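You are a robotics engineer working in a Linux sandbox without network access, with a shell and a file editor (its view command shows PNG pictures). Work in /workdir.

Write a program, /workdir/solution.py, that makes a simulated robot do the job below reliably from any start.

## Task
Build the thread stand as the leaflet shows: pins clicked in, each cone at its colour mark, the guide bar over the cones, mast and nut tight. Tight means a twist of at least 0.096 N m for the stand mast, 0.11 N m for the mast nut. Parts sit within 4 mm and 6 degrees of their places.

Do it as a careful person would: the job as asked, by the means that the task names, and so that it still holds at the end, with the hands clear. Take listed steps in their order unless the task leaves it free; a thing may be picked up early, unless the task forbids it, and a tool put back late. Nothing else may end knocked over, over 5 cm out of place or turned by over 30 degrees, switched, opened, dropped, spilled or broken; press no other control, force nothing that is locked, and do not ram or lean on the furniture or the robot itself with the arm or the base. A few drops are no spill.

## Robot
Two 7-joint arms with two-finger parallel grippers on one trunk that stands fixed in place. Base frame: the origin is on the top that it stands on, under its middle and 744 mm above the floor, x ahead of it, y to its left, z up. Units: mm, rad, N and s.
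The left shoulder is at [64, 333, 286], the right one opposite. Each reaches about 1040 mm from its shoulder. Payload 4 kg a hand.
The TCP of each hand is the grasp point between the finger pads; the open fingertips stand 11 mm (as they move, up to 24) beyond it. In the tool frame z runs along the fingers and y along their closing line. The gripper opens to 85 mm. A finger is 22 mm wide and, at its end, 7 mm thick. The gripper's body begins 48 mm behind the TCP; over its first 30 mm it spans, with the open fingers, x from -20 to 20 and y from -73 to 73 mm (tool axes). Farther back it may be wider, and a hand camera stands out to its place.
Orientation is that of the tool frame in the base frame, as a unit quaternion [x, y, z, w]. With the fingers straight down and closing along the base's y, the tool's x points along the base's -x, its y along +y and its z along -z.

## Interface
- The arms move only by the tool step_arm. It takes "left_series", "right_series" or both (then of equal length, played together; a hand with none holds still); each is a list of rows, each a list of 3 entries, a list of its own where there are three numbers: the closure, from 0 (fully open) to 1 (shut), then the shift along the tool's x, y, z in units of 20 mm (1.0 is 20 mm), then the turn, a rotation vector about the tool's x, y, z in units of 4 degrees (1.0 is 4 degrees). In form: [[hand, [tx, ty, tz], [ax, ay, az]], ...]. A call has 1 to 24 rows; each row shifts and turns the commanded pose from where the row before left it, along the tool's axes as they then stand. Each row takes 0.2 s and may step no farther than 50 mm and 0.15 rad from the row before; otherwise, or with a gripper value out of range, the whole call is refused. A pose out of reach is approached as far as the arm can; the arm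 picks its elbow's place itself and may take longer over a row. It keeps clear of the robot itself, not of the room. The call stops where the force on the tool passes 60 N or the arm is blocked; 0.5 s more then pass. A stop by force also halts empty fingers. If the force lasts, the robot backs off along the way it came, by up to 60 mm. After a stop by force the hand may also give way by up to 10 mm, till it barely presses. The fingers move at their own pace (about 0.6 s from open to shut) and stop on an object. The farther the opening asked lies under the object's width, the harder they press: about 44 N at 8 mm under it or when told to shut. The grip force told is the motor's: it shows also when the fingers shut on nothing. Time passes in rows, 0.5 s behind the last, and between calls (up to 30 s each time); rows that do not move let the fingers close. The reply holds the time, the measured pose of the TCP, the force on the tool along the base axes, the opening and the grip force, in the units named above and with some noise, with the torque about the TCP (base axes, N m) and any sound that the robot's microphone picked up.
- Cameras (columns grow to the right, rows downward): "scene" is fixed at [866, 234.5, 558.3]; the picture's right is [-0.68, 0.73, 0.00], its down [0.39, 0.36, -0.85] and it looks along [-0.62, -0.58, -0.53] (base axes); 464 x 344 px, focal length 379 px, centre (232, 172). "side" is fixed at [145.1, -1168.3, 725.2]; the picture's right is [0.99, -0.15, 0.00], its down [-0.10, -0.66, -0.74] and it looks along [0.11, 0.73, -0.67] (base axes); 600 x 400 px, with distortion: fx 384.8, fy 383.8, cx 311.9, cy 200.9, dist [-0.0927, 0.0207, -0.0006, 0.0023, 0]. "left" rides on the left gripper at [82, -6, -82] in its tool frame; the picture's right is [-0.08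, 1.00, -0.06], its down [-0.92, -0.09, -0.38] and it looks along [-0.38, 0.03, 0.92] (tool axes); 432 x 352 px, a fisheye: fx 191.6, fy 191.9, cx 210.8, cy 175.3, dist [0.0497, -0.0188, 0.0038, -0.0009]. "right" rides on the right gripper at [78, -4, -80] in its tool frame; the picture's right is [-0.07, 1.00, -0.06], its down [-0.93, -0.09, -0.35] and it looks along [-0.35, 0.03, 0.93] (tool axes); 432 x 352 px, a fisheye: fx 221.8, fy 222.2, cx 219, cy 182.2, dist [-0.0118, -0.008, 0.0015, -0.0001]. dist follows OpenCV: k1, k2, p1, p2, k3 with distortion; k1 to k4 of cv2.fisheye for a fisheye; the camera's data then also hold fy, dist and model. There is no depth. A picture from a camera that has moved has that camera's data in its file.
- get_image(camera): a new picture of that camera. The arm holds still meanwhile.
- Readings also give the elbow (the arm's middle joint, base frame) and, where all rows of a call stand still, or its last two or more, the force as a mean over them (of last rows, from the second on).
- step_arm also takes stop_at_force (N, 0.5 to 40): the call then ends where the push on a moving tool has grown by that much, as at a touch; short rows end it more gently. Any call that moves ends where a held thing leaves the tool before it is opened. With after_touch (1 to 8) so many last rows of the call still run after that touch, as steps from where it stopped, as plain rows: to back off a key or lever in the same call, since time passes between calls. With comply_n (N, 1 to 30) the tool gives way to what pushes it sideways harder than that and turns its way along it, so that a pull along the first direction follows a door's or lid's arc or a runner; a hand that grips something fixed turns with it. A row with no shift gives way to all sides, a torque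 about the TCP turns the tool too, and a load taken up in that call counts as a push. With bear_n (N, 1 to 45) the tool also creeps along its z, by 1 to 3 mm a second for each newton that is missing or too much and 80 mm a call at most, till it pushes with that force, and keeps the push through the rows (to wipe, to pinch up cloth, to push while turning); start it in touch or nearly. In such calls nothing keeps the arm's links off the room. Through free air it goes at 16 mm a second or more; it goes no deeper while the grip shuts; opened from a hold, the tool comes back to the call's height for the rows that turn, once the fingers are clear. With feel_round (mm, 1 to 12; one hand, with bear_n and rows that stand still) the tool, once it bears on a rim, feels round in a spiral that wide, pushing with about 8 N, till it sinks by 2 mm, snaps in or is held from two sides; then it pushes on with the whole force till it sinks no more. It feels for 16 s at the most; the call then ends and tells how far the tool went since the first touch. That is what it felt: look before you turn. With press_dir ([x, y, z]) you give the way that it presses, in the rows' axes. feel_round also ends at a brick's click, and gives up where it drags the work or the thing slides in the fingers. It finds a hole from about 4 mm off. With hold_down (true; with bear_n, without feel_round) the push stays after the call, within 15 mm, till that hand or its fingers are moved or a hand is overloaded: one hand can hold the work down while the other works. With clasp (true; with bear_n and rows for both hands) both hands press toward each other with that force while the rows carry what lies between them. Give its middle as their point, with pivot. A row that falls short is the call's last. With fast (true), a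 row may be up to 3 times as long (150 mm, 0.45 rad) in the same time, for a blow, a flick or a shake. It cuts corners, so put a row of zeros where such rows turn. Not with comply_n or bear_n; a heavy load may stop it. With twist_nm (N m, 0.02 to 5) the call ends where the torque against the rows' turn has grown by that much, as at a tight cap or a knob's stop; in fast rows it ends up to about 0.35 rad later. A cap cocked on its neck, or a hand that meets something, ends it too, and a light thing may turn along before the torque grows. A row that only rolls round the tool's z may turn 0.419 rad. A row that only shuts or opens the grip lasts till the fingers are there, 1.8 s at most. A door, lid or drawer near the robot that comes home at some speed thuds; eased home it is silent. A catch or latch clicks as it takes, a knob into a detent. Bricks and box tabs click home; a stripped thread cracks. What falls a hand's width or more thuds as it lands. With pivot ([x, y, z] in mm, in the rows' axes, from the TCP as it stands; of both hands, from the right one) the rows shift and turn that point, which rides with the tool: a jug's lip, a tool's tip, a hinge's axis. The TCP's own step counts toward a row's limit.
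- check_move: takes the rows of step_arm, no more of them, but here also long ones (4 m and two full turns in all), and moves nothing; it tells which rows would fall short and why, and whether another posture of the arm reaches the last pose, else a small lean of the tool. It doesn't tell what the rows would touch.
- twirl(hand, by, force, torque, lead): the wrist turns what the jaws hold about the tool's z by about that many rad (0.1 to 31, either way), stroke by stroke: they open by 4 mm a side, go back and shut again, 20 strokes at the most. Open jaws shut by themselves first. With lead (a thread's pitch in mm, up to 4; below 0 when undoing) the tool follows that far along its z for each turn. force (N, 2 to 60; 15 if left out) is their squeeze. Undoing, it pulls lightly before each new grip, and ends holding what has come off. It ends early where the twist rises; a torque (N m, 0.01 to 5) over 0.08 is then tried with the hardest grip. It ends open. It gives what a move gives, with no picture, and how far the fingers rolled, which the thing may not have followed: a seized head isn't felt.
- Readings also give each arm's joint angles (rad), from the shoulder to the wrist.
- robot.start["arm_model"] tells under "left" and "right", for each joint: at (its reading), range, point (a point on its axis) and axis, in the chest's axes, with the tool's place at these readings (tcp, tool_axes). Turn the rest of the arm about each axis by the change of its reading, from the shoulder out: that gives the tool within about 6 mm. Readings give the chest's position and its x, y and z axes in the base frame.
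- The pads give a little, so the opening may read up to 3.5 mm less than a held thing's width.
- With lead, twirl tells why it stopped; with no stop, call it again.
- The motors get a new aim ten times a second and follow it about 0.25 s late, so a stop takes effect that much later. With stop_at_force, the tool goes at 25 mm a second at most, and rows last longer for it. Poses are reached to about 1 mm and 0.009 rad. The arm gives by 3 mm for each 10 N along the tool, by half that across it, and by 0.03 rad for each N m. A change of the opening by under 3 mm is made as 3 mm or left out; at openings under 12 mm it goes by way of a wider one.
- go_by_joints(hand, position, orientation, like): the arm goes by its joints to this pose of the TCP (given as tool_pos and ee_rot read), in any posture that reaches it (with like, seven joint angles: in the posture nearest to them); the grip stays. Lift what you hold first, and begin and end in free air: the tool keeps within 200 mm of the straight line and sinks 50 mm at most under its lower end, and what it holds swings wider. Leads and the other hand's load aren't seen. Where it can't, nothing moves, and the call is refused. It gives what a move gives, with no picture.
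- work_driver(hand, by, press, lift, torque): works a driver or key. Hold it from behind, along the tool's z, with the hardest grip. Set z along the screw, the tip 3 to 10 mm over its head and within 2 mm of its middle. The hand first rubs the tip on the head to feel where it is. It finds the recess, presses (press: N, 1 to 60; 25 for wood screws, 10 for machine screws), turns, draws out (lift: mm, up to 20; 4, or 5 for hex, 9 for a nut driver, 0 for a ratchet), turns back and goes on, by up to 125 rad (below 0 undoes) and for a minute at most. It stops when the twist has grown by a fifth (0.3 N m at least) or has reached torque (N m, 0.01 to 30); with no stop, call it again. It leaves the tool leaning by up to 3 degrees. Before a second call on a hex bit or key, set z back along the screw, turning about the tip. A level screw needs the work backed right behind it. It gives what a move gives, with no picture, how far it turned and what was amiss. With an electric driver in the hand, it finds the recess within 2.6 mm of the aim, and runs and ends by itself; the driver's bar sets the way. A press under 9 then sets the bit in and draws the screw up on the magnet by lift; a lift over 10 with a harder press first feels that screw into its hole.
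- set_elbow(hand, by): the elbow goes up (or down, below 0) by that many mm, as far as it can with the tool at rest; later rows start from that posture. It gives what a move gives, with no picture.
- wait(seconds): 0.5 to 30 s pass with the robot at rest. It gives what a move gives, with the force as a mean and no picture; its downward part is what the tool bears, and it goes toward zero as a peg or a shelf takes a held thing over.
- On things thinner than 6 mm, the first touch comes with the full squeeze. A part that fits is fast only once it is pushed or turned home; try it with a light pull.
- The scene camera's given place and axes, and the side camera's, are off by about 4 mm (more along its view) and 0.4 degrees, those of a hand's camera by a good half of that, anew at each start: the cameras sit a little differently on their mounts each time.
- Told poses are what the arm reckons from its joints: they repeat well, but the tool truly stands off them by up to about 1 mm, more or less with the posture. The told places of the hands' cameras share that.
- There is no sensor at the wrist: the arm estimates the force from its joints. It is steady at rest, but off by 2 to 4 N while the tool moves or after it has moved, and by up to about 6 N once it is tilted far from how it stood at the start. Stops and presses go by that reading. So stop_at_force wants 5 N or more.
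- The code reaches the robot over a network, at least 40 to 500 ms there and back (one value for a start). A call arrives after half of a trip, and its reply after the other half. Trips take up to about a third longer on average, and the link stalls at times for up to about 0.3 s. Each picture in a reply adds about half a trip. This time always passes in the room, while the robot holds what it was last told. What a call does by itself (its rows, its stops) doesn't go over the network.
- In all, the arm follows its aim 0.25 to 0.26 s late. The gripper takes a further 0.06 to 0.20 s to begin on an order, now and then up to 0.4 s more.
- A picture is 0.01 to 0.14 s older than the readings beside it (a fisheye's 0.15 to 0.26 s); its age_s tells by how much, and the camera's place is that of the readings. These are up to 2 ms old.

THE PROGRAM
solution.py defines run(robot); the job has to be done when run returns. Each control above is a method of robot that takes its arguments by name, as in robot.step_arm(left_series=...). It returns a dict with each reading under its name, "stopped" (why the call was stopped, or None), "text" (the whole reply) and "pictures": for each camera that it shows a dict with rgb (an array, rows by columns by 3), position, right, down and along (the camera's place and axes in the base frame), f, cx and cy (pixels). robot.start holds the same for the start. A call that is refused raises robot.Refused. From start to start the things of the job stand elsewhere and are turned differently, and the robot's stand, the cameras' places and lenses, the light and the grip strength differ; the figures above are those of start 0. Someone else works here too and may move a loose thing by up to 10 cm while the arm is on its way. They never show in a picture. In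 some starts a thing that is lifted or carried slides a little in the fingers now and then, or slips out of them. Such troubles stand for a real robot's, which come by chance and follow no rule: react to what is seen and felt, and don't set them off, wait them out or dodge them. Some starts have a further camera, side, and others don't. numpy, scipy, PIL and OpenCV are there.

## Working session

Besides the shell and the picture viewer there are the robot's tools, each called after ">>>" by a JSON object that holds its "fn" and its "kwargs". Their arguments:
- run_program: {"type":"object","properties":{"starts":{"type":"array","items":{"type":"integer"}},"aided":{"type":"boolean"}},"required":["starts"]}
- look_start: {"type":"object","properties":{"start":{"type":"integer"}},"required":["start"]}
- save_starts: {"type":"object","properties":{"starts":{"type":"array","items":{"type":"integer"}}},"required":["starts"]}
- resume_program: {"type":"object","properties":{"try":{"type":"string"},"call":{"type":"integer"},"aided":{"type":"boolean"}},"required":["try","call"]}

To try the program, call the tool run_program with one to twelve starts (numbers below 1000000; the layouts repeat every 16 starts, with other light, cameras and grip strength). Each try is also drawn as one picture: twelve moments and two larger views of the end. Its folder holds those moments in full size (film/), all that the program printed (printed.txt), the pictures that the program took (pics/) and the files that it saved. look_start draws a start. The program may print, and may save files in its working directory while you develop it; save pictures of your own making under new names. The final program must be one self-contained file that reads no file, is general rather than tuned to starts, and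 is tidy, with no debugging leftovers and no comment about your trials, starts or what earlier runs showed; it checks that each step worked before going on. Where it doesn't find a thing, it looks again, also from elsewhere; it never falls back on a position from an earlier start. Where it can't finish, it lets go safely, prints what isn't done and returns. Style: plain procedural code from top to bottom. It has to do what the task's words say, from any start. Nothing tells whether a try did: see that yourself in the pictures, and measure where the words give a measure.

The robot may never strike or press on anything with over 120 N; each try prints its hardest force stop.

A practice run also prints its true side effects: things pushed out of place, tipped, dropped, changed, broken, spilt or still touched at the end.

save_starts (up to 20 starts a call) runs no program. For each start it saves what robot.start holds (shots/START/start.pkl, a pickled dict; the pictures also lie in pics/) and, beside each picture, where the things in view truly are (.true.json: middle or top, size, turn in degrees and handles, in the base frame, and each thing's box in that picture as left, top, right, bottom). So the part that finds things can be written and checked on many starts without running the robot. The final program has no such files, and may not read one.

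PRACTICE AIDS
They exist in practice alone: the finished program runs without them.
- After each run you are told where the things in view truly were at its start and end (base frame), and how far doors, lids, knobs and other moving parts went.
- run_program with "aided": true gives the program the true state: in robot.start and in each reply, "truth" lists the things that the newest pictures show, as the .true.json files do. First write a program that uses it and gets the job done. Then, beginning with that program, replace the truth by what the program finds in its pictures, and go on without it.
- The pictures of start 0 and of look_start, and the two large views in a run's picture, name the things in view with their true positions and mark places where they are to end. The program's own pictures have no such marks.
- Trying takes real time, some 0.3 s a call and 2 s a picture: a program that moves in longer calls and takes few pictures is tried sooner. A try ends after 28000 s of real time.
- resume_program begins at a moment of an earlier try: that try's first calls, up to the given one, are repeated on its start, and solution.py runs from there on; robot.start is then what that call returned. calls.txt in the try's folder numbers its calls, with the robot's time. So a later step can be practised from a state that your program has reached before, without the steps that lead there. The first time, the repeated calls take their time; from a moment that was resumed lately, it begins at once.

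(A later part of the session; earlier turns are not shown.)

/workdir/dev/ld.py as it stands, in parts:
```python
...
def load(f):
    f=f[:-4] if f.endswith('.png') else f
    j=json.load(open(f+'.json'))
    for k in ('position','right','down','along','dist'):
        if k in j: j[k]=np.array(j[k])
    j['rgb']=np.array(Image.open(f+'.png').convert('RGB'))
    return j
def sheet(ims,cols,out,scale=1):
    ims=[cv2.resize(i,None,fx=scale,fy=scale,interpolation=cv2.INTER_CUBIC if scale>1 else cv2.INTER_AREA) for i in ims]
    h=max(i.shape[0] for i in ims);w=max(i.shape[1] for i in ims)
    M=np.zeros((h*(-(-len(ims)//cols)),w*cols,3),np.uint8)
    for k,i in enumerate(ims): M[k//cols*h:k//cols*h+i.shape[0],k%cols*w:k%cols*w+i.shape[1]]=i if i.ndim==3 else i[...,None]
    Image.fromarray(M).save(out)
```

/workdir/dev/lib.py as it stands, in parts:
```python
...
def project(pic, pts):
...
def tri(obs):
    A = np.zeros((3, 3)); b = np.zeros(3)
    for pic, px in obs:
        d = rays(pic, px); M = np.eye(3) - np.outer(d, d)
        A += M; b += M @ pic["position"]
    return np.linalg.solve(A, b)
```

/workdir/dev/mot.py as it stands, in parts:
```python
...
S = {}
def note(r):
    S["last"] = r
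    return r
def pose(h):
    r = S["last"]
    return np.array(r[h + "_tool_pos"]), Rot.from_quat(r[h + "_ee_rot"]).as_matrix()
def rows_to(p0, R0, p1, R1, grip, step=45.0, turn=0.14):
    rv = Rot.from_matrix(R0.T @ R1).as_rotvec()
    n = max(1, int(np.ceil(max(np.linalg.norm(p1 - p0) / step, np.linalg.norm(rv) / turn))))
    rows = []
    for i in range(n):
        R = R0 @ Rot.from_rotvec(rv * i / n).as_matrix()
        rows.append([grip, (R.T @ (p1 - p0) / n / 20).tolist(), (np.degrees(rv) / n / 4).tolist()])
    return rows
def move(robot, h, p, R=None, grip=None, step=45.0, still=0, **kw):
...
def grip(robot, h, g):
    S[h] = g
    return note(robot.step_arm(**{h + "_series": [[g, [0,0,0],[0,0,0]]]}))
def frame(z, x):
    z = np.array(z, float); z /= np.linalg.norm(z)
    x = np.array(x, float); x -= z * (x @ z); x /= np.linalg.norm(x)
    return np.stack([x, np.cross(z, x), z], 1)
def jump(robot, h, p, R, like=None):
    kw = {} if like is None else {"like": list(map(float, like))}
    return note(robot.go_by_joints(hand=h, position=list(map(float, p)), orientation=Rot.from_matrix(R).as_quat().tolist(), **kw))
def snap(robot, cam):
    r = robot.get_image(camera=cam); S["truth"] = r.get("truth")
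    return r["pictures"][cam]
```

View /workdir/dev/a.png

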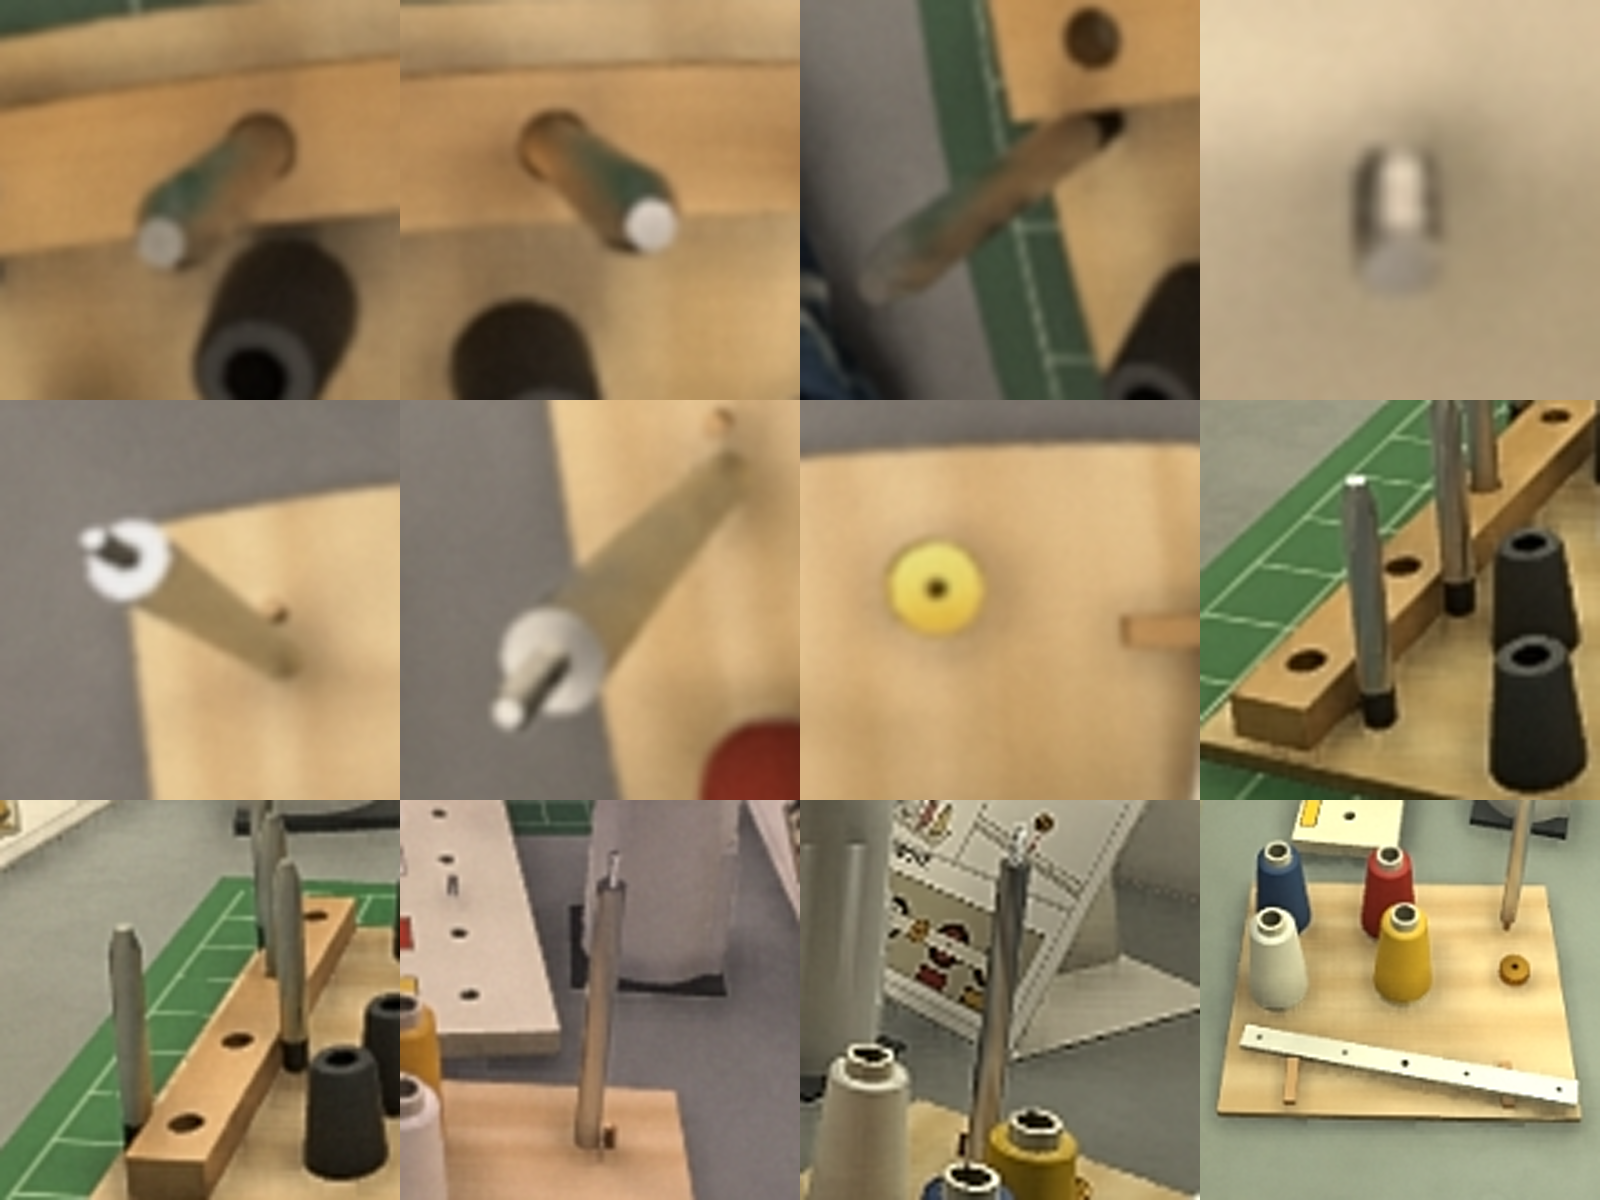

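```bash
cd /workdir; ls . dev runs; grep -E "^---|pin|holder" dev/ls.txt | awk '{printf "%s %s%s%s |", $2,$3,$4,$5} /---/{print ""}' | cut -c1-260; grep -v "0 \[[-0-9.]*, [-0-9.]*\]$" dev/ls.txt | grep -v -- --- ; awk '{print $(NF-2)}' dev/ls.txt | sort | uniq -c | sort -rn | head -3; grep -E "^---|cone \[|felt" dev/ls.txt | sed 's/ thread cone//;s/felt //' | awk '{printf "%s %s%s |", $1,$2,$3} /---/{print ""}' | sed 's/\.0//g'
```

```text
.:
dev
pics
runs
shots
solution.py
start0

dev:
a.png
b.png
e1.py
kin.py
ld.py
lib.py
ls.py
ls.txt
mot.py
scene.png
sh.py
side.png
t.py

runs:
002_start9
003_start9
004_start9
0  |
holder [113.0,-791.0,25.0] |holder [123.0,-735.0,25.0] |holder [132.0,-599.0,25.0] |holder [148.0,-660.0,25.0] |pin [68.0,-787.0,51.0] |pin [76.0,-726.0,51.0] |1  |
holder [191.0,-716.0,24.0] |holder [192.0,-607.0,24.0] |holder [198.0,-668.0,24.0] |holder [202.0,-794.0,24.0] |pin [131.0,-744.0,50.0] |pin [153.0,-805.0,50.0] |2  |
holder [142.0,-615.0,22.0] |holder [145.0,-738.0,22.0] |holder [160.0,-662.0,22.0] |holder [169.0,-802.0,22.0] |pin [110.0,-792.0,48.0] |pin [111.0,-724.0,48.0] |3  |
holder [101.0,-798.0,22.0] |holder [116.0,-677.0,22.0] |holder [127.0,-729.0,22.0] |holder [127.0,-613.0,22.0] |pin [66.0,-785.0,47.0] |pin [74.0,-725.0,47.0] |4  |
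holder [210.0,63.0,26.0] |holder [212.0,17.0,26.0] |holder [236.0,-37.0,26.0] |holder [254.0,-105.0,26.0] |pin [156.0,-65.0,51.0] |pin [167.0,-124.0,51.0] |5  |
holder [83.0,-754.0,21.0] |holder [103.0,-714.0,21.0] |holder [121.0,-579.0,21.0] |holder [127.0,-632.0,21.0] |pin [6.0,-742.0,47.0] |pin [62.0,-685.0,47.0] |6  |
holder [214.0,63.0,20.0] |holder [222.0,-19.0,20.0] |holder [228.0,128.0,20.0] |holder [264.0,-43.0,20.0] |pin [157.0,-16.0,45.0] |pin [210.0,-72.0,45.0] |7  |
holder [240.0,-6.0,20.0] |holder [246.0,87.0,20.0] |holder [272.0,-89.0,20.0] |holder [274.0,-38.0,20.0] |pin [205.0,-62.0,45.0] |pin [220.0,-122.0,45.0] |8  |
holder [230.0,75.0,27.0] |holder [233.0,-31.0,27.0] |holder [243.0,20.0,27.0] |holder [260.0,-95.0,27.0] |pin [201.0,-43.0,53.0] |pin [213.0,-105.0,53.0] |9  |
holder [283.0,-951.0,19.0] |holder [292.0,-896.0,19.0] |holder [314.0,-828.0,19.0] |holder [320.0,-1001.0,19.0] |pin [247.0,-951.0,43.0] |pin [271.0,-1018.0,43.0] |10  |
holder [159.0,-881.0,25.0] |holder [165.0,-814.0,25.0] |holder [174.0,-755.0,25.0] |holder [187.0,-688.0,25.0] |pin [110.0,-807.0,49.0] |pin [111.0,-866.0,49.0] |11  |
holder [148.0,-779.0,25.0] |holder [150.0,-684.0,25.0] |holder [188.0,-745.0,25.0] |holder [198.0,-600.0,25.0] |pin [108.0,-796.0,51.0] |pin [109.0,-734.0,51.0] |12  |
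holder [181.0,89.0,23.0] |holder [219.0,-83.0,23.0] |holder [231.0,33.0,23.0] |holder [240.0,-33.0,23.0] |pin [157.0,-39.0,49.0] |pin [166.0,-100.0,49.0] |13  |
holder [209.0,-672.0,22.0] |holder [238.0,-774.0,22.0] |holder [241.0,-623.0,22.0] |holder [243.0,-723.0,22.0] |pin [162.0,-728.0,47.0] |pin [178.0,-792.0,47.0] |14  |
holder [131.0,-683.0,23.0] |holder [152.0,-752.0,23.0] |holder [157.0,-822.0,23.0] |holder [165.0,-633.0,23.0] |pin [79.0,-825.0,49.0] |pin [82.0,-761.0,49.0] |15  |
holder [170.0,-723.0,22.0] |holder [175.0,-642.0,22.0] |holder [187.0,-827.0,22.0] |holder [201.0,-757.0,22.0] |pin [138.0,-776.0,47.0] |pin [145.0,-837.0,47.0] |
thread guide bar [122.0, 683.0, 9.0] [274.0, 19.0, 8.0] 1.0 2 [0.0, 17.0]
    255 0
      1 2
      1 --- 9
--- 0 |
blue [389,-156, |pad [210,-756, |pad [221,-670, |pad [292,-767, |pad [303,-681, |red [323,-15, |white [397,-74, |yellow [305,-147, |--- 1 |
blue [363,-108, |pad [270,-667, |pad [271,-756, |pad [354,-667, |pad [355,-755, |red [272,-49, |white [366,-18, |yellow [285,-139, |--- 2 |
blue [325,-149, |pad [224,-755, |pad [235,-669, |pad [306,-765, |pad [317,-679, |red [319,-51, |white [252,-46, |yellow [247,-121, |--- 3 |
blue [373,-178, |pad [206,-754, |pad [217,-669, |pad [287,-764, |pad [298,-679, |red [275,-162, |white [360,-62, |yellow [297,-69, |--- 4 |
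blue [272,536, |pad [274,30, |pad [289,-53, |pad [353,44, |pad [368,-39, |red [282,601, |white [205,621, |yellow [212,552, |--- 5 |
blue [295,-118, |pad [172,-735, |pad [192,-649, |pad [254,-754, |pad [274,-668, |red [408,-39, |white [313,-8, |yellow [375,-125, |--- 6 |
blue [303,633, |pad [293,80, |pad [311,-3, |pad [372,97, |pad [390,14, |red [287,696, |white [188,710, |yellow [210,617, |--- 7 |
blue [264,557, |pad [318,43, |pad [339,-41, |pad [398,63, |pad [419,-21, |red [168,539, |white [246,629, |yellow [142,600, |--- 8 |
blue [263,695, |pad [322,59, |pad [340,-28, |pad [405,76, |pad [422,-11, |red [166,650, |white [203,530, |yellow [272,587, |--- 9 |
blue [427,-249, |pad [375,-872, |pad [380,-956, |pad [455,-868, |pad [459,-951, |red [364,-306, |white [439,-313, |yellow [338,-228, |--- 10 |
blue [290,-92, |pad [240,-733, |pad [241,-817, |pad [319,-732, |pad [321,-815, |red [320,-182, |white [221,-183, |yellow [229,-96, |--- 11 |
blue [382,-90, |pad [246,-750, |pad [249,-663, |pad [330,-753, |pad [332,-666, |red [275,-138, |white [376,-19, |yellow [277,-16, |--- 12 |
blue [222,594, |pad [284,54, |pad [295,-32, |pad [366,66, |pad [378,-21, |red [201,691, |white [300,718, |yellow [291,596, |--- 13 |
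blue [279,-136, |pad [296,-749, |pad [301,-664, |pad [377,-755, |pad [383,-670, |red [350,-145, |white [289,-51, |yellow [380,-85, |--- 14 |
blue [281,-152, |pad [223,-781, |pad [228,-692, |pad [309,-786, |pad [314,-696, |red [352,-91, |white [277,-62, |yellow [366,-156, |--- 15 |
blue [344,-34, |pad [263,-688, |pad [273,-773, |pad [344,-678, |pad [354,-763, |red [268,-144, |white [263,-71, |yellow [336,-137, |
```

```bash
cd /workdir; cat > dev/t.py <<'E'
from lib import *; from ld import *
from scipy.optimize import least_squares
np.set_printoptions(precision=2,suppress=True)
d='runs/004_start9/pics/'
fs=sorted(glob.glob(d+'*right.png'))[1:]
P=[load(f) for f in fs]
def ortho(p,c,z,hw,hh,res):
    X,Y=np.meshgrid(np.arange(-hw,hw,res),np.arange(-hh,hh,res))
    pts=np.stack([c[0]+Y,c[1]+X,0*X+z],-1)
    px=project(p,pts).astype(np.float32)
    return cv2.remap(p['rgb'],px[...,0],px[...,1],cv2.INTER_CUBIC)
def q(i,x,y):
    k={0:0,1:1,2:2,3:3,4:4,5:5,7:6,9:7,10:8}[i]
    return P[i],np.array([(x-k%3*648+.5)/1.5-.5,(y-k//3*528+.5)/1.5-.5])
print(tri([q(4,856,712),q(5,1419,819),q(1,1161,143),q(0,289,196)]))
print(tri([q(4,927,713),q(5,1533,832),q(1,1209,158),q(7,63,1315)]))
print(tri([q(4,1033,720),q(5,1726,845),q(7,187,1327)]))
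print(tri([q(4,1104,729),q(5,1832,845),q(7,330,1337)]))
print('stud top',tri([q(4,981,718),q(5,1632,856),q(7,101,1331)]))
print('mast tip',tri([q(9,871,1125),q(10,1516,1314)]))
print('mast sh',tri([q(9,881,1131),q(10,1529,1299)]))
print('nut',tri([q(9,1001,1135),q(10,1666,1217),q(4,1267,688)]))
print('pin',tri([q(1,1021,58),q(2,1704,203)]),tri([q(1,927,66),q(2,1546,215)]),tri([q(1,1106,62),q(2,1832,200)]))
ims=[ortho(P[4],(303,-620),9,180,75,.25),ortho(P[6],(303,-620),9,180,75,.25),np.hstack([ortho(P[3],(377,-914),7.5,90,75,.25),ortho(P[9],(345,-210),14,90,150,.25)[:600]])]
sheet(ims,1,'dev/a.png')
E
python3 dev/t.py; python3 -c "import torch" ; python3 -c "import sklearn"; python3 -c "import numba"; python3 -c "import matplotlib"; free -g | head -2
```

```text
[ 291.81 -735.29   10.37]
[ 298.25 -664.77   10.71]
[ 307.63 -568.65   10.16]
[ 314.01 -498.1    10.18]
stud top [ 303.24 -616.19   23.66]
mast tip [ 264.64 -312.16  182.71]
mast sh [ 264.52 -312.24  164.44]
nut [ 239.38 -230.45    3.42]
pin [ 244.2  -887.87   85.74] [ 247.53 -948.15   85.1 ] [ 240.59 -828.38   85.69]
               total        used        free      shared  buff/cache   available
Mem:               3           0           3           0           0           3Traceback (most recent call last):
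  File "<string>", line 1, in <module>
    import torch
ModuleNotFoundError: No module named 'torch'
Traceback (most recent call last):
  File "<string>", line 1, in <module>
    import sklearn
ModuleNotFoundError: No module named 'sklearn'
Traceback (most recent call last):
  File "<string>", line 1, in <module>
    import numba
ModuleNotFoundError: No module named 'numba'
Traceback (most recent call last):
  File "<string>", line 1, in <module>
    import matplotlib
ModuleNotFoundError: No module named 'matplotlib'
```

View /workdir/dev/a.png

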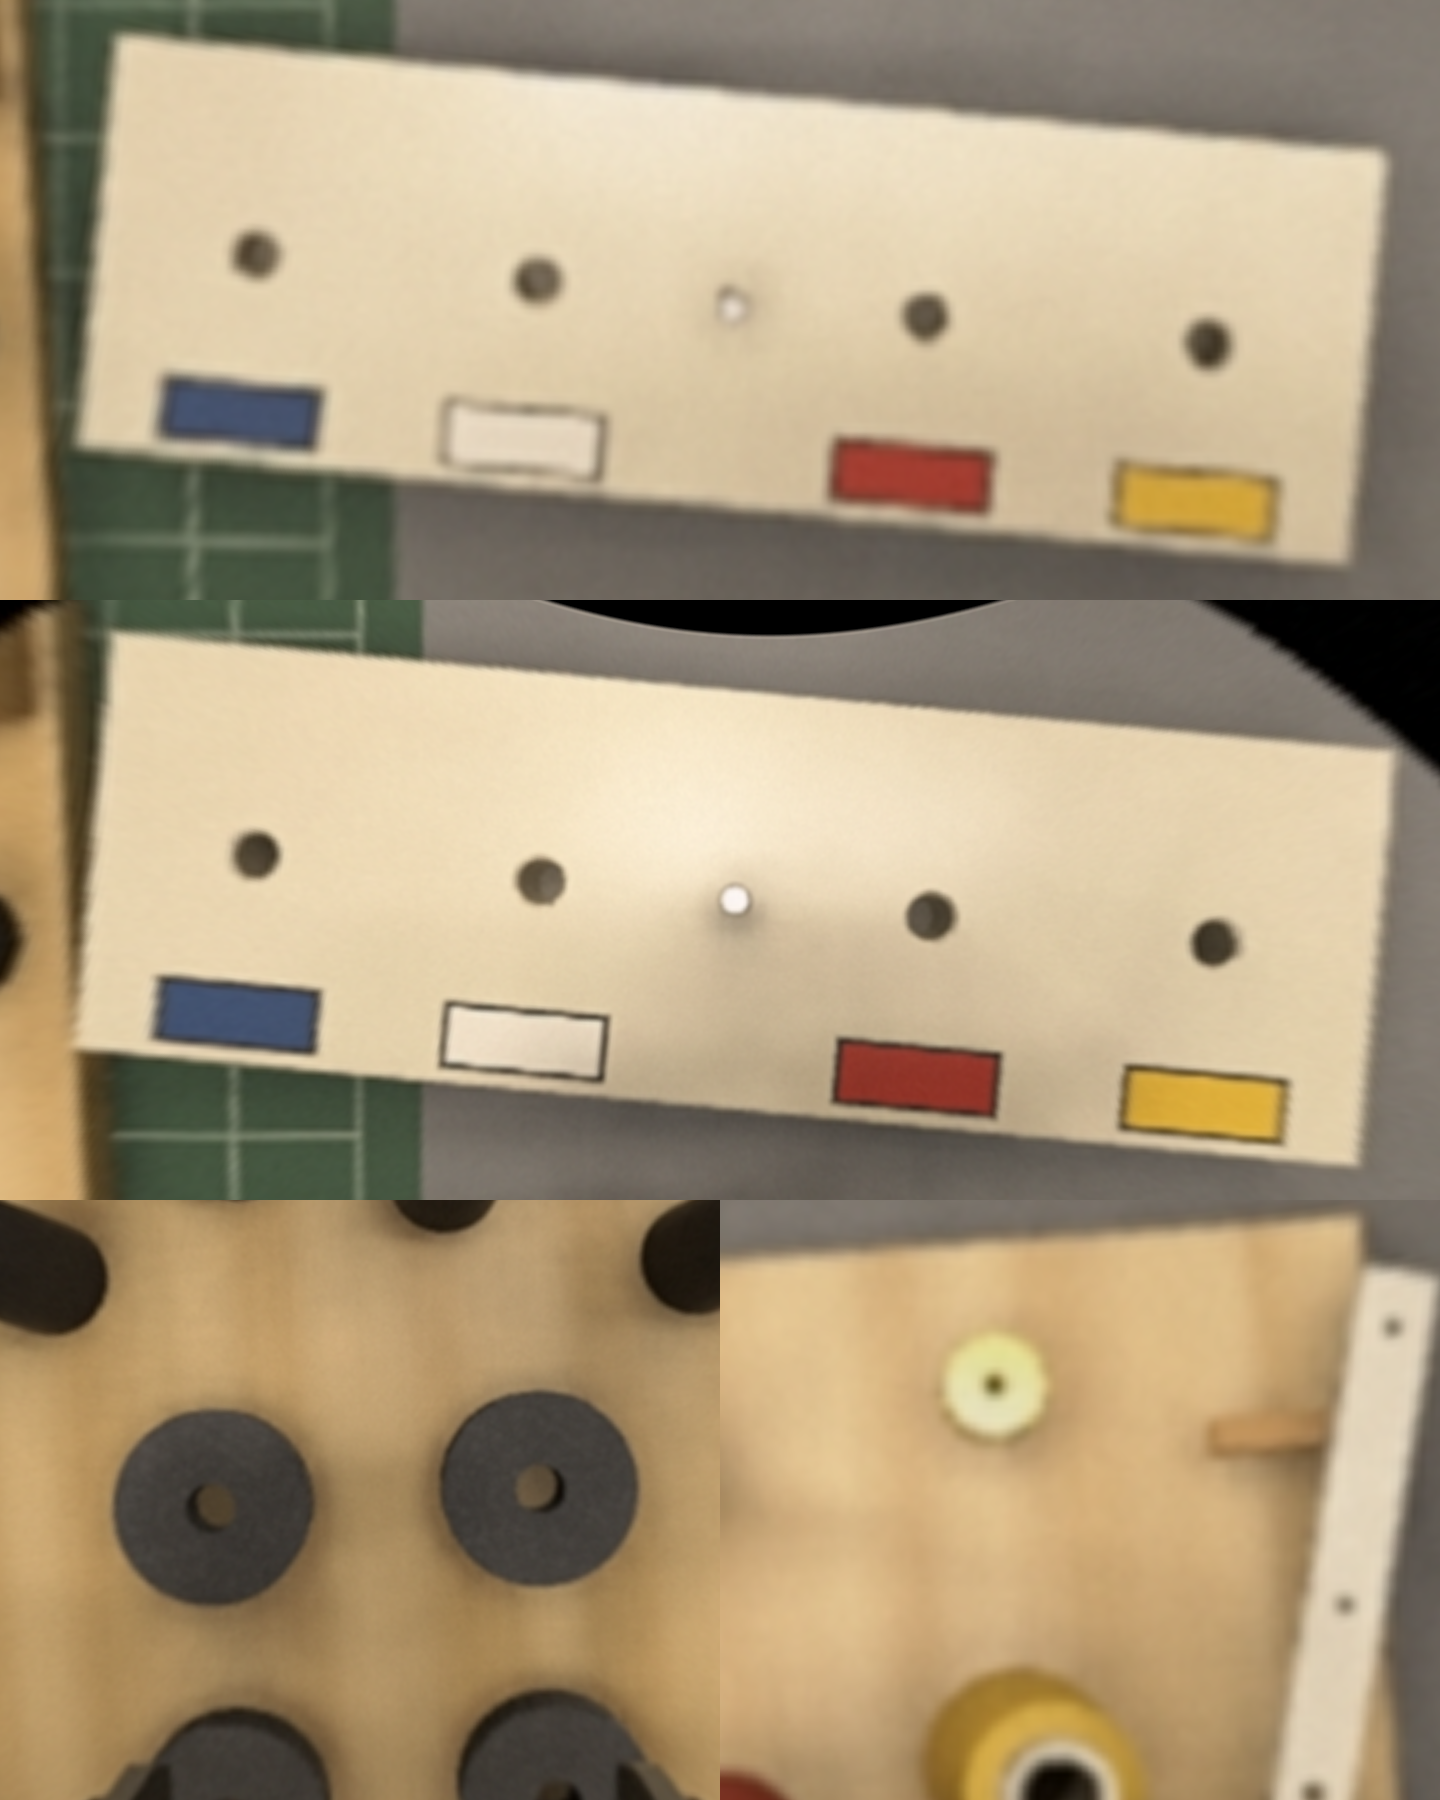

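```bash
cd /workdir; cat >> dev/mot.py <<'E'

def turn_about(axis, angle):
    x, y, z = axis
    K = np.array([[0, -z, y], [z, 0, -x], [-y, x, 0]])
    return np.eye(3) + np.sin(angle) * K + (1 - np.cos(angle)) * K @ K
def fk(m, q):
    R = np.eye(3); t = np.array(S["chest"]); P = []; A = []
    for a, p, d in zip(np.array(m['axis']), np.array(m['point']), np.array(q) - m['at']):
        P.append(R @ p + t); A.append(R @ a)
        r = turn_about(a / np.linalg.norm(a), d)
        t = t + R @ (p - r @ p); R = R @ r
    return R @ m['tcp'] + t, R @ np.array(m['tool_axes']).T, np.array(P), np.array(A)
def ik(m, p, R, q0=None):
    lo, hi = np.array(m["range"]).T
    sg = np.sign(m["axis"][0][2])
    if q0 is None:
        w = p - 310 * R[:, 2] - m["point"][0]
        az = np.arctan2(w[1], w[0])
        q0 = np.array([sg * az, 0.4, 0, 1.8, 0, 0.94, 0.0])
        R0 = fk(m, q0)[1]
        M = R0.T @ R
        q0[6] = -sg * np.arctan2(M[1, 0] - M[0, 1], M[0, 0] + M[1, 1])
    q = np.clip(np.array(q0, float), lo, hi)
    for i in range(60):
        pp, RR, P, A = fk(m, q)
        e = np.r_[(p - pp) / 300, Rot.from_matrix(R @ RR.T).as_rotvec()]
        if np.abs(e).max() < 3e-4: return q
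        J = np.vstack([np.cross(A, pp - P).T / 300, A.T]) * [1, 1, .4, 1, 1, 1, 1]
        dq = J.T @ np.linalg.solve(J @ J.T + 1e-3 * np.eye(6), e) * [1, 1, .4, 1, 1, 1, 1]
        q = np.clip(q + dq * min(1, 0.3 / np.abs(dq).max()), lo, hi)
    return None
def tool(yaw, tilt=0.0):
    """camera side toward yaw (deg); tilt>0 leans the wrist toward the camera side"""
    return Rot.from_euler("ZY", [yaw, tilt], degrees=True).as_matrix() @ np.diag([1., -1, -1])
def begin(robot):
    note(robot.start); S["chest"] = robot.start["chest position"]; S["model"] = robot.start.get("arm_model")
    np.set_printoptions(precision=2, suppress=True)
def go(robot, h, p, R):
    q = ik(S["model"][h], np.array(p, float), R)
    r = jump(robot, h, p, R, q)
    return r
def show(tag, r, h):
    extra = [l for l in r["text"].split("\n") if not l.startswith(("left", "right", "chest", "clock"))]
    print(tag, r["clock"], r[h + "_tool_pos"], "F", r[h + "_wrist_force"], "T", r[h + "_ft_torque"], "gap", r[h + "_finger_gap"], r[h + "_finger_force"], extra)
E
cat > dev/e1.py <<'E'

def run(robot):
    begin(robot)
    h = "right"
    r = go(robot, h, [450,-150,300], tool(0)); show("go", r, h); print(r[h+"_joint angles"])
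    r = go(robot, "left", [450,50,400], frame([0.2,-1,0],[1,0,0])); show("go", r, "left"); print(r["left_joint angles"])
    robot.wait(seconds=.5); snap(robot, "left")
    for g in (0.4, 0.7, 0.85, 1.0):
        show(g, grip(robot, h, g), h)
    snap(robot, "left")
    move(robot, h, [450,-150,300], tool(90), still=2); snap(robot, "left")
    for g in (0.8, 0.35, 0):
        show(g, grip(robot, h, g), h); snap(robot, "left")
    print(pose(h))
    for d in (0, 0, 0, .3, .3, .3, .3, 1, 1, -1, -1, 3, -3, 10, -10):
        r = note(robot.step_arm(right_series=[[0, [d/20,0,0],[0,0,0]]])); print(d, r["right_tool_pos"], r["right_ee_rot"], r["right_wrist_force"], r["right_ft_torque"])
    go(robot, "left", [400,300,350], tool(90))
    r = go(robot, h, [230,-420,230], tool(-30))
    for p in ([168,-394,230],[168,-394,200],[168,-394,190],[168,-394,180],[168,-394,170]):
        p0, R0 = pose(h)
        print(robot.check_move(right_series=rows_to(p0, R0, np.array(p), tool(-30), 0)))
        r = move(robot, h, p, tool(-30)); show(p, r, h); print(r[h+"_joint angles"], r[h+"_ee_rot"])
    r = move(robot, h, [168,-394,200], tool(-30))
    for a in (1,-1):
        print(robot.check_move(right_series=[[0,[0,0,0],[0,0,a*2.5]]]*18)["text"])
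E
cat dev/lib.py dev/mot.py dev/e1.py > solution.py
```

```text
(no output)
```

>>> {"fn": "run_program", "kwargs": {"starts": [15]}}

```text
start 15: the program ran to its end; ended at 55 s after 47 calls; force stops 0; side effects: none; picture: runs/005_start15/film.png
truly, at the start (base frame, mm): thread stand base middle [168.0, -394.0, 12.0], turned 87.0 degrees; felt pad middle [273.0, -773.0, 6.0], turned -83.0 degrees; cone holder middle [187.0, -827.0, 22.0], turned 21.0 degrees; blue thread cone middle [344.0, -34.0, 49.0], turned 35.0 degrees; felt pad middle [263.0, -688.0, 6.0], turned -83.0 degrees; cone holder middle [201.0, -757.0, 22.0], turned 20.0 degrees; white thread cone middle [263.0, -71.0, 49.0], turned -34.0 degrees; felt pad middle [354.0, -763.0, 6.0], turned -83.0 degrees; cone holder middle [170.0, -723.0, 22.0], turned 131.0 degrees; red thread cone middle [268.0, -144.0, 49.0], turned 136.0 degrees; felt pad middle [344.0, -678.0, 6.0], turned -83.0 degrees; cone holder middle [175.0, -642.0, 22.0], turned 116.0 degrees; yellow thread cone middle [336.0, -137.0, 49.0], turned 85.0 degrees; thread guide bar middle [251.0, 33.0, 13.0], turned 7.0 degrees; spool pin middle [145.0, -837.0, 47.0], turned -21.0 degrees; spool pin middle [138.0, -776.0, 47.0], turned 64.0 degrees
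truly, at the end (base frame, mm): thread stand base middle [168.0, -394.0, 12.0], turned 87.0 degrees; felt pad middle [273.0, -773.0, 6.0], turned -83.0 degrees; cone holder middle [187.0, -827.0, 22.0], turned 21.0 degrees; blue thread cone middle [344.0, -34.0, 49.0], turned 35.0 degrees; felt pad middle [263.0, -688.0, 6.0], turned -83.0 degrees; cone holder middle [201.0, -757.0, 22.0], turned 20.0 degrees; white thread cone middle [263.0, -71.0, 49.0], turned -34.0 degrees; felt pad middle [354.0, -763.0, 6.0], turned -83.0 degrees; cone holder middle [170.0, -723.0, 22.0], turned 131.0 degrees; red thread cone middle [268.0, -144.0, 49.0], turned 136.0 degrees; felt pad middle [344.0, -678.0, 6.0], turned -83.0 degrees; cone holder middle [175.0, -642.0, 22.0], turned 116.0 degrees; yellow thread cone middle [336.0, -137.0, 49.0], turned 85.0 degrees; thread guide bar middle [251.0, 33.0, 13.0], turned 7.0 degrees; spool pin middle [145.0, -837.0, 47.0], turned -21.0 degrees; spool pin middle [138.0, -776.0, 47.0], turned 64.0 degrees
1.1] [0.709, 0.705, 0.001, 0.0] [0.0, 0.1, -0.3] [-0.02, -0.13, -0.02]
-10 [450.2, -148.7, 300.8] [0.709, 0.705, 0.003, 0.0] [0.5, 3.1, 0.9] [-0.45, -0.18, -0.08]
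{'stopped': None, 'text': 'every row is in reach', 'every row is in reach': '', 'pictures': {}}
[168, -394, 230] 49.3 [167.6, -394.2, 229.7] F [1.9, 2.4, 1.1] T [-0.33, 0.17, -0.15] gap 84.8 0.0 []
[-0.496, -0.384, 0.035, 2.405, 0.01, 1.124, -0.005] [0.965, -0.261, -0.001, -0.002]
{'stopped': None, 'text': 'every row is in reach', 'every row is in reach': '', 'pictures': {}}
[168, -394, 200] 50.1 [167.9, -394.2, 201.0] F [1.0, 0.4, 0.7] T [-0.2, 0.01, -0.17] gap 84.8 0.0 []
[-0.49, -0.332, 0.035, 2.487, 0.016, 0.988, -0.003] [0.966, -0.257, 0.0, 0.001]
{'stopped': None, 'text': 'every row is in reach', 'every row is in reach': '', 'pictures': {}}
[168, -394, 190] 51.0 [167.9, -393.2, 189.9] F [1.6, 0.1, 3.0] T [0.01, 0.14, 0.19] gap 84.8 0.1 []
[-0.489, -0.309, 0.033, 2.519, 0.014, 0.932, -0.009] [0.966, -0.257, 0.0, 0.001]
{'stopped': None, 'text': 'every row is in reach', 'every row is in reach': '', 'pictures': {}}
[168, -394, 180] 52.8 [168.5, -394.1, 179.8] F [1.7, 1.2, 2.2] T [-0.16, 0.17, -0.01] gap 84.8 0.0 []
[-1.129, -0.3, -0.41, 2.531, -0.147, 0.897, 0.3] [0.965, -0.261, -0.003, 0.0]
{'stopped': None, 'text': 'right hand would fall short: row 1 (row 1: joint 4 at its end (1 is at the shoulder); short by 9.0 mm and 0.0 rad; no clear posture reaches the last pose from here; it does with the tool turned by [0.227, -0.122, 0.0] rad about the base axes)', 'right hand would fall short': 'row 1 (row 1: joint 4 at its end (1 is at the shoulder); short by 9.0 mm and 0.0 rad; no clear posture reaches the last pose from here; it does with the tool turned by [0.227, -0.122, 0.0] rad about the base axes)', 'pictures': {}}
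[168, -394, 170] 53.9 [168.8, -394.4, 178.6] F [3.0, 0.7, 1.8] T [-0.08, 0.4, 0.01] gap 84.8 0.1 []
[-1.306, -0.325, -0.518, 2.531, -0.199, 0.906, 0.405] [0.965, -0.261, -0.001, 0.001]
right hand would fall short: row 15, 16, 17, 18 (row 15: the arm would meet the robot's body; short by 0.0 mm and 0.087 rad; no clear posture reaches the last pose from here; it does with the tool turned by [0.122, 0.227, 0.0] rad about the base axes)
right hand would fall short: row 15, 16, 17, 18 (row 15: the arm would meet the robot's body; short by 0.0 mm and 0.087 rad; no clear posture reaches the last pose from here; it does with the tool turned by [0.122, 0.227, 0.0] rad about the base axes)
```

```bash
cd /workdir; d=$(ls -d runs/* | tail -1); cut -c1-420 $d/printed.txt | head -48
```

```text
go 5.6 [449.8, -149.3, 299.5] F [2.6, -0.7, -0.6] T [0.26, 0.22, 0.02] gap 85.2 0.0 []
[0.424, 0.304, -0.012, 1.518, 0.005, 1.323, -0.433]
go 11.3 [450.3, 50.0, 399.6] F [2.0, -2.5, 1.6] T [0.35, -0.02, -0.33] gap 85.2 0.0 []
[-0.154, 0.426, -0.103, 2.185, -1.665, 1.47, 1.047]
0.4 13.7 [450.0, -149.6, 299.3] F [2.7, -0.8, -0.6] T [0.24, 0.26, 0.0] gap 51.2 0.1 []
0.7 14.9 [450.0, -149.6, 299.3] F [2.7, -0.7, -0.5] T [0.24, 0.26, 0.02] gap 25.2 0.0 []
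0.85 15.9 [450.0, -149.6, 299.3] F [2.7, -0.8, -0.6] T [0.23, 0.25, 0.03] gap 13.3 0.0 []
1.0 16.9 [450.0, -149.6, 299.3] F [2.7, -0.8, -0.5] T [0.24, 0.26, 0.01] gap 0.0 28.7 []
0.8 21.5 [449.9, -150.0, 301.1] F [0.7, 0.2, -0.8] T [-0.1, -0.06, -0.04] gap 16.8 0.0 []
0.35 22.8 [449.9, -150.0, 301.1] F [0.7, 0.2, -0.8] T [-0.12, -0.04, -0.03] gap 54.9 0.1 []
0 23.9 [449.9, -150.0, 301.1] F [0.6, 0.1, -0.9] T [-0.11, -0.06, -0.06] gap 84.8 0.1 []
(array([ 449.9, -150. ,  301.1]), array([[ 0.01,  1.  ,  0.  ],
       [ 1.  , -0.01,  0.  ],
       [ 0.  ,  0.  , -1.  ]]))
0 [449.9, -150.0, 301.1] [0.709, 0.705, 0.001, 0.0] [0.7, 0.2, -0.8] [-0.12, -0.05, -0.06]
0 [449.9, -150.0, 301.1] [0.709, 0.705, 0.001, 0.0] [0.7, 0.2, -0.8] [-0.1, -0.07, -0.02]
0 [449.9, -149.9, 301.1] [0.709, 0.705, 0.001, 0.0] [0.6, 0.2, -0.8] [-0.12, -0.09, -0.05]
0.3 [449.9, -149.9, 301.1] [0.709, 0.705, 0.001, 0.0] [0.6, 0.2, -0.8] [-0.1, -0.06, -0.05]
0.3 [449.9, -150.0, 301.1] [0.709, 0.705, 0.001, 0.0] [0.6, 0.2, -0.8] [-0.11, -0.07, -0.05]
0.3 [449.4, -149.1, 301.2] [0.709, 0.705, 0.001, 0.0] [1.4, -0.3, -1.2] [-0.13, 0.01, 0.01]
0.3 [450.1, -148.5, 301.1] [0.709, 0.705, 0.001, 0.0] [0.8, 0.0, -1.0] [-0.15, -0.06, 0.07]
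1 [449.9, -147.6, 301.1] [0.709, 0.705, 0.001, 0.0] [1.4, -0.1, -0.7] [-0.11, 0.06, 0.06]
1 [450.3, -146.9, 301.1] [0.709, 0.705, 0.001, 0.0] [1.3, -0.2, -1.3] [-0.04, 0.0, 0.01]
-1 [449.7, -147.7, 300.9] [0.709, 0.705, 0.002, -0.001] [1.7, 0.6, -1.2] [-0.28, 0.15, -0.01]
-1 [450.5, -148.6, 301.1] [0.709, 0.705, 0.002, -0.001] [1.6, 1.4, -0.8] [-0.35, 0.19, -0.06]
3 [449.9, -146.1, 300.8] [0.708, 0.706, 0.001, 0.0] [0.4, 0.0, -1.0] [-0.24, -0.12, -0.16]
-3 [450.2, -148.5, 300.9] [0.709, 0.705, 0.002, -0.001] [1.0, 1.1, 0.1] [-0.3, -0.17, -0.07]
10 [449.9, -138.3, 301.1] [0.709, 0.705, 0.001, 0.0] [0.0, 0.1, -0.3] [-0.02, -0.13, -0.02]
-10 [450.2, -148.7, 300.8] [0.709, 0.705, 0.003, 0.0] [0.5, 3.1, 0.9] [-0.45, -0.18, -0.08]
{'stopped': None, 'text': 'every row is in reach', 'every row is in reach': '', 'pictures': {}}
[168, -394, 230] 49.3 [167.6, -394.2, 229.7] F [1.9, 2.4, 1.1] T [-0.33, 0.17, -0.15] gap 84.8 0.0 []
[-0.496, -0.384, 0.035, 2.405, 0.01, 1.124, -0.005] [0.965, -0.261, -0.001, -0.002]
{'stopped': None, 'text': 'every row is in reach', 'every row is in reach': '', 'pictures': {}}
[168, -394, 200] 50.1 [167.9, -394.2, 201.0] F [1.0, 0.4, 0.7] T [-0.2, 0.01, -0.17] gap 84.8 0.0 []
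[-0.49, -0.332, 0.035, 2.487, 0.016, 0.988, -0.003] [0.966, -0.257, 0.0, 0.001]
{'stopped': None, 'text': 'every row is in reach', 'every row is in reach': '', 'pictures': {}}
[168, -394, 190] 51.0 [167.9, -393.2, 189.9] F [1.6, 0.1, 3.0] T [0.01, 0.14, 0.19] gap 84.8 0.1 []
[-0.489, -0.309, 0.033, 2.519, 0.014, 0.932, -0.009] [0.966, -0.257, 0.0, 0.001]
{'stopped': None, 'text': 'every row is in reach', 'every row is in reach': '', 'pictures': {}}
[168, -394, 180] 52.8 [168.5, -394.1, 179.8] F [1.7, 1.2, 2.2] T [-0.16, 0.17, -0.01] gap 84.8 0.0 []
[-1.129, -0.3, -0.41, 2.531, -0.147, 0.897, 0.3] [0.965, -0.261, -0.003, 0.0]
{'stopped': None, 'text': 'right hand would fall short: row 1 (row 1: joint 4 at its end (1 is at the shoulder); short by 9.0 mm and 0.0 rad; no clear posture reaches the last pose from here; it does with the tool turned by [0.227, -0.122, 0.0] rad about the base axes)', 'right hand would fall short': 'row 1 (row 1: joint 4 at its end (1 is at the shoulder); short by 9.0 mm and 0.0 rad; no clear posture reaches the l
[168, -394, 170] 53.9 [168.8, -394.4, 178.6] F [3.0, 0.7, 1.8] T [-0.08, 0.4, 0.01] gap 84.8 0.1 []
[-1.306, -0.325, -0.518, 2.531, -0.199, 0.906, 0.405] [0.965, -0.261, -0.001, 0.001]
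right hand would fall short: row 15, 16, 17, 18 (row 15: the arm would meet the robot's body; short by 0.0 mm and 0.087 rad; no clear posture reaches the last pose from here; it does with the tool turned by [0.122, 0.227, 0.0] rad about the base axes)
right hand would fall short: row 15, 16, 17, 18 (row 15: the arm would meet the robot's body; short by 0.0 mm and 0.087 rad; no clear posture reaches the last pose from here; it does with the tool turned by [0.122, 0.227, 0.0] rad about the base axes)
```

```bash
cd /workdir; cat > dev/t.py <<'E'
from lib import *; from ld import *
fs=sorted(glob.glob('runs/005*/pics/*left.png'))[1:]
ims=[]
for i in (0,2,3,4,5):
    p=load(fs[i]); res=.6
    X,Z=np.meshgrid(np.arange(-100,130,res),np.arange(240,-40,-res))
    px=project(p,np.stack([450+X,-150+0*X,300+Z],-1)).astype(np.float32)
    im=cv2.remap(p['rgb'],px[...,0],px[...,1],cv2.INTER_CUBIC)
    im=(255*(im/255.)**.55).astype(np.uint8)
    for x in range(-100,130,20):
        for z in range(-40,241,20):
            cv2.circle(im,(int((x+100)/res),int((240-z)/res)),1,(255,0,0) if x%100==0 or z%100==0 else (0,255,0),-1)
    ims.append(im)
sheet(ims,5,'dev/a.png')
E
python3 dev/t.py
```

```text
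(no output)
```

View /workdir/dev/a.png

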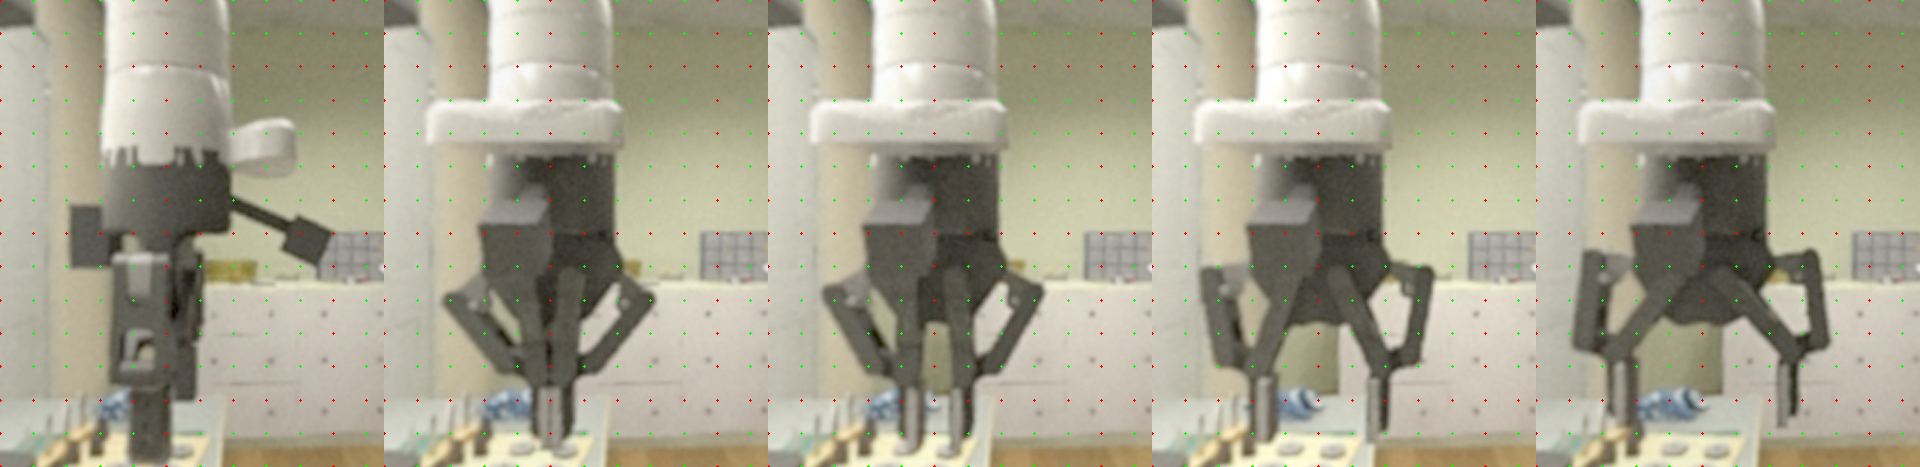

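```bash
cd /workdir; cat >> dev/mot.py <<'E'
Z = [0, 0, 0]
def G(gap): return float(np.clip(1 - gap / 85, 0, 1))
def still(h, n): return {h + "_series": [[S.get(h, 0.), Z, Z]] * n}
def rel(robot, h, d, **kw):
    R = pose(h)[1]; n = int(np.ceil(np.linalg.norm(d) / kw.pop("step", 20)))
    return note(robot.step_arm(**{h + "_series": [[S.get(h, 0.), (R.T @ d / n / 20).tolist(), Z]] * n}, **kw))
E
cat > dev/e1.py <<'E'

def run(robot):
    begin(robot)
    h = "right"
    go(robot, "left", [400,200,350], tool(180))
    go(robot, h, [264.6,-315.4,260], tool(0))
    grip(robot, h, G(40))
    r = move(robot, h, [264.6,-315.4,162], tool(0), step=20); show("at", r, h)
    show("grip", grip(robot, h, G(5)), h); snap(robot, h)
    show("up", rel(robot, h, [0,0,120]), h); snap(robot, h)
    go(robot, h, [303,-620,280], tool(-40))
    r = move(robot, h, [303,-620,194], tool(-40), step=20); show("over", r, h); snap(robot, h)
    r = note(robot.step_arm(**still(h, 3), bear_n=8, feel_round=4)); show("feel", r, h); snap(robot, h)
    for i in range(2):
        r = note(robot.twirl(hand=h, by=31, force=30, torque=0.15, lead=1.25)); show("twirl", r, h); snap(robot, h)
        print(r[h+"_joint angles"])
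        if "twist" in r["text"]: break
    grip(robot, h, G(40))
    rel(robot, h, [0,0,100]); snap(robot, "scene")
    go(robot, h, [247,-951,280], tool(0))
    grip(robot, h, G(30))
    move(robot, h, [247,-951,85], tool(0), step=20)
    show("grip", grip(robot, h, 1), h); snap(robot, h)
    show("up", rel(robot, h, [0,0,120]), h)
    go(robot, h, [291.9,-738.6,205], tool(-90))
    r = move(robot, h, [291.9,-738.6,101], tool(-90), step=20); show("over", r, h); snap(robot, h)
    r = note(robot.step_arm(**still(h, 3), bear_n=10, feel_round=4)); show("feel", r, h); snap(robot, h)
    for f in (20, 30, 45):
        r = note(robot.step_arm(**still(h, 6), bear_n=f)); show(f, r, h); snap(robot, h)
    grip(robot, h, G(30)); rel(robot, h, [0,0,120]); snap(robot, "scene")
E
cat dev/lib.py dev/mot.py dev/e1.py > solution.py
```

```text
(no output)
```

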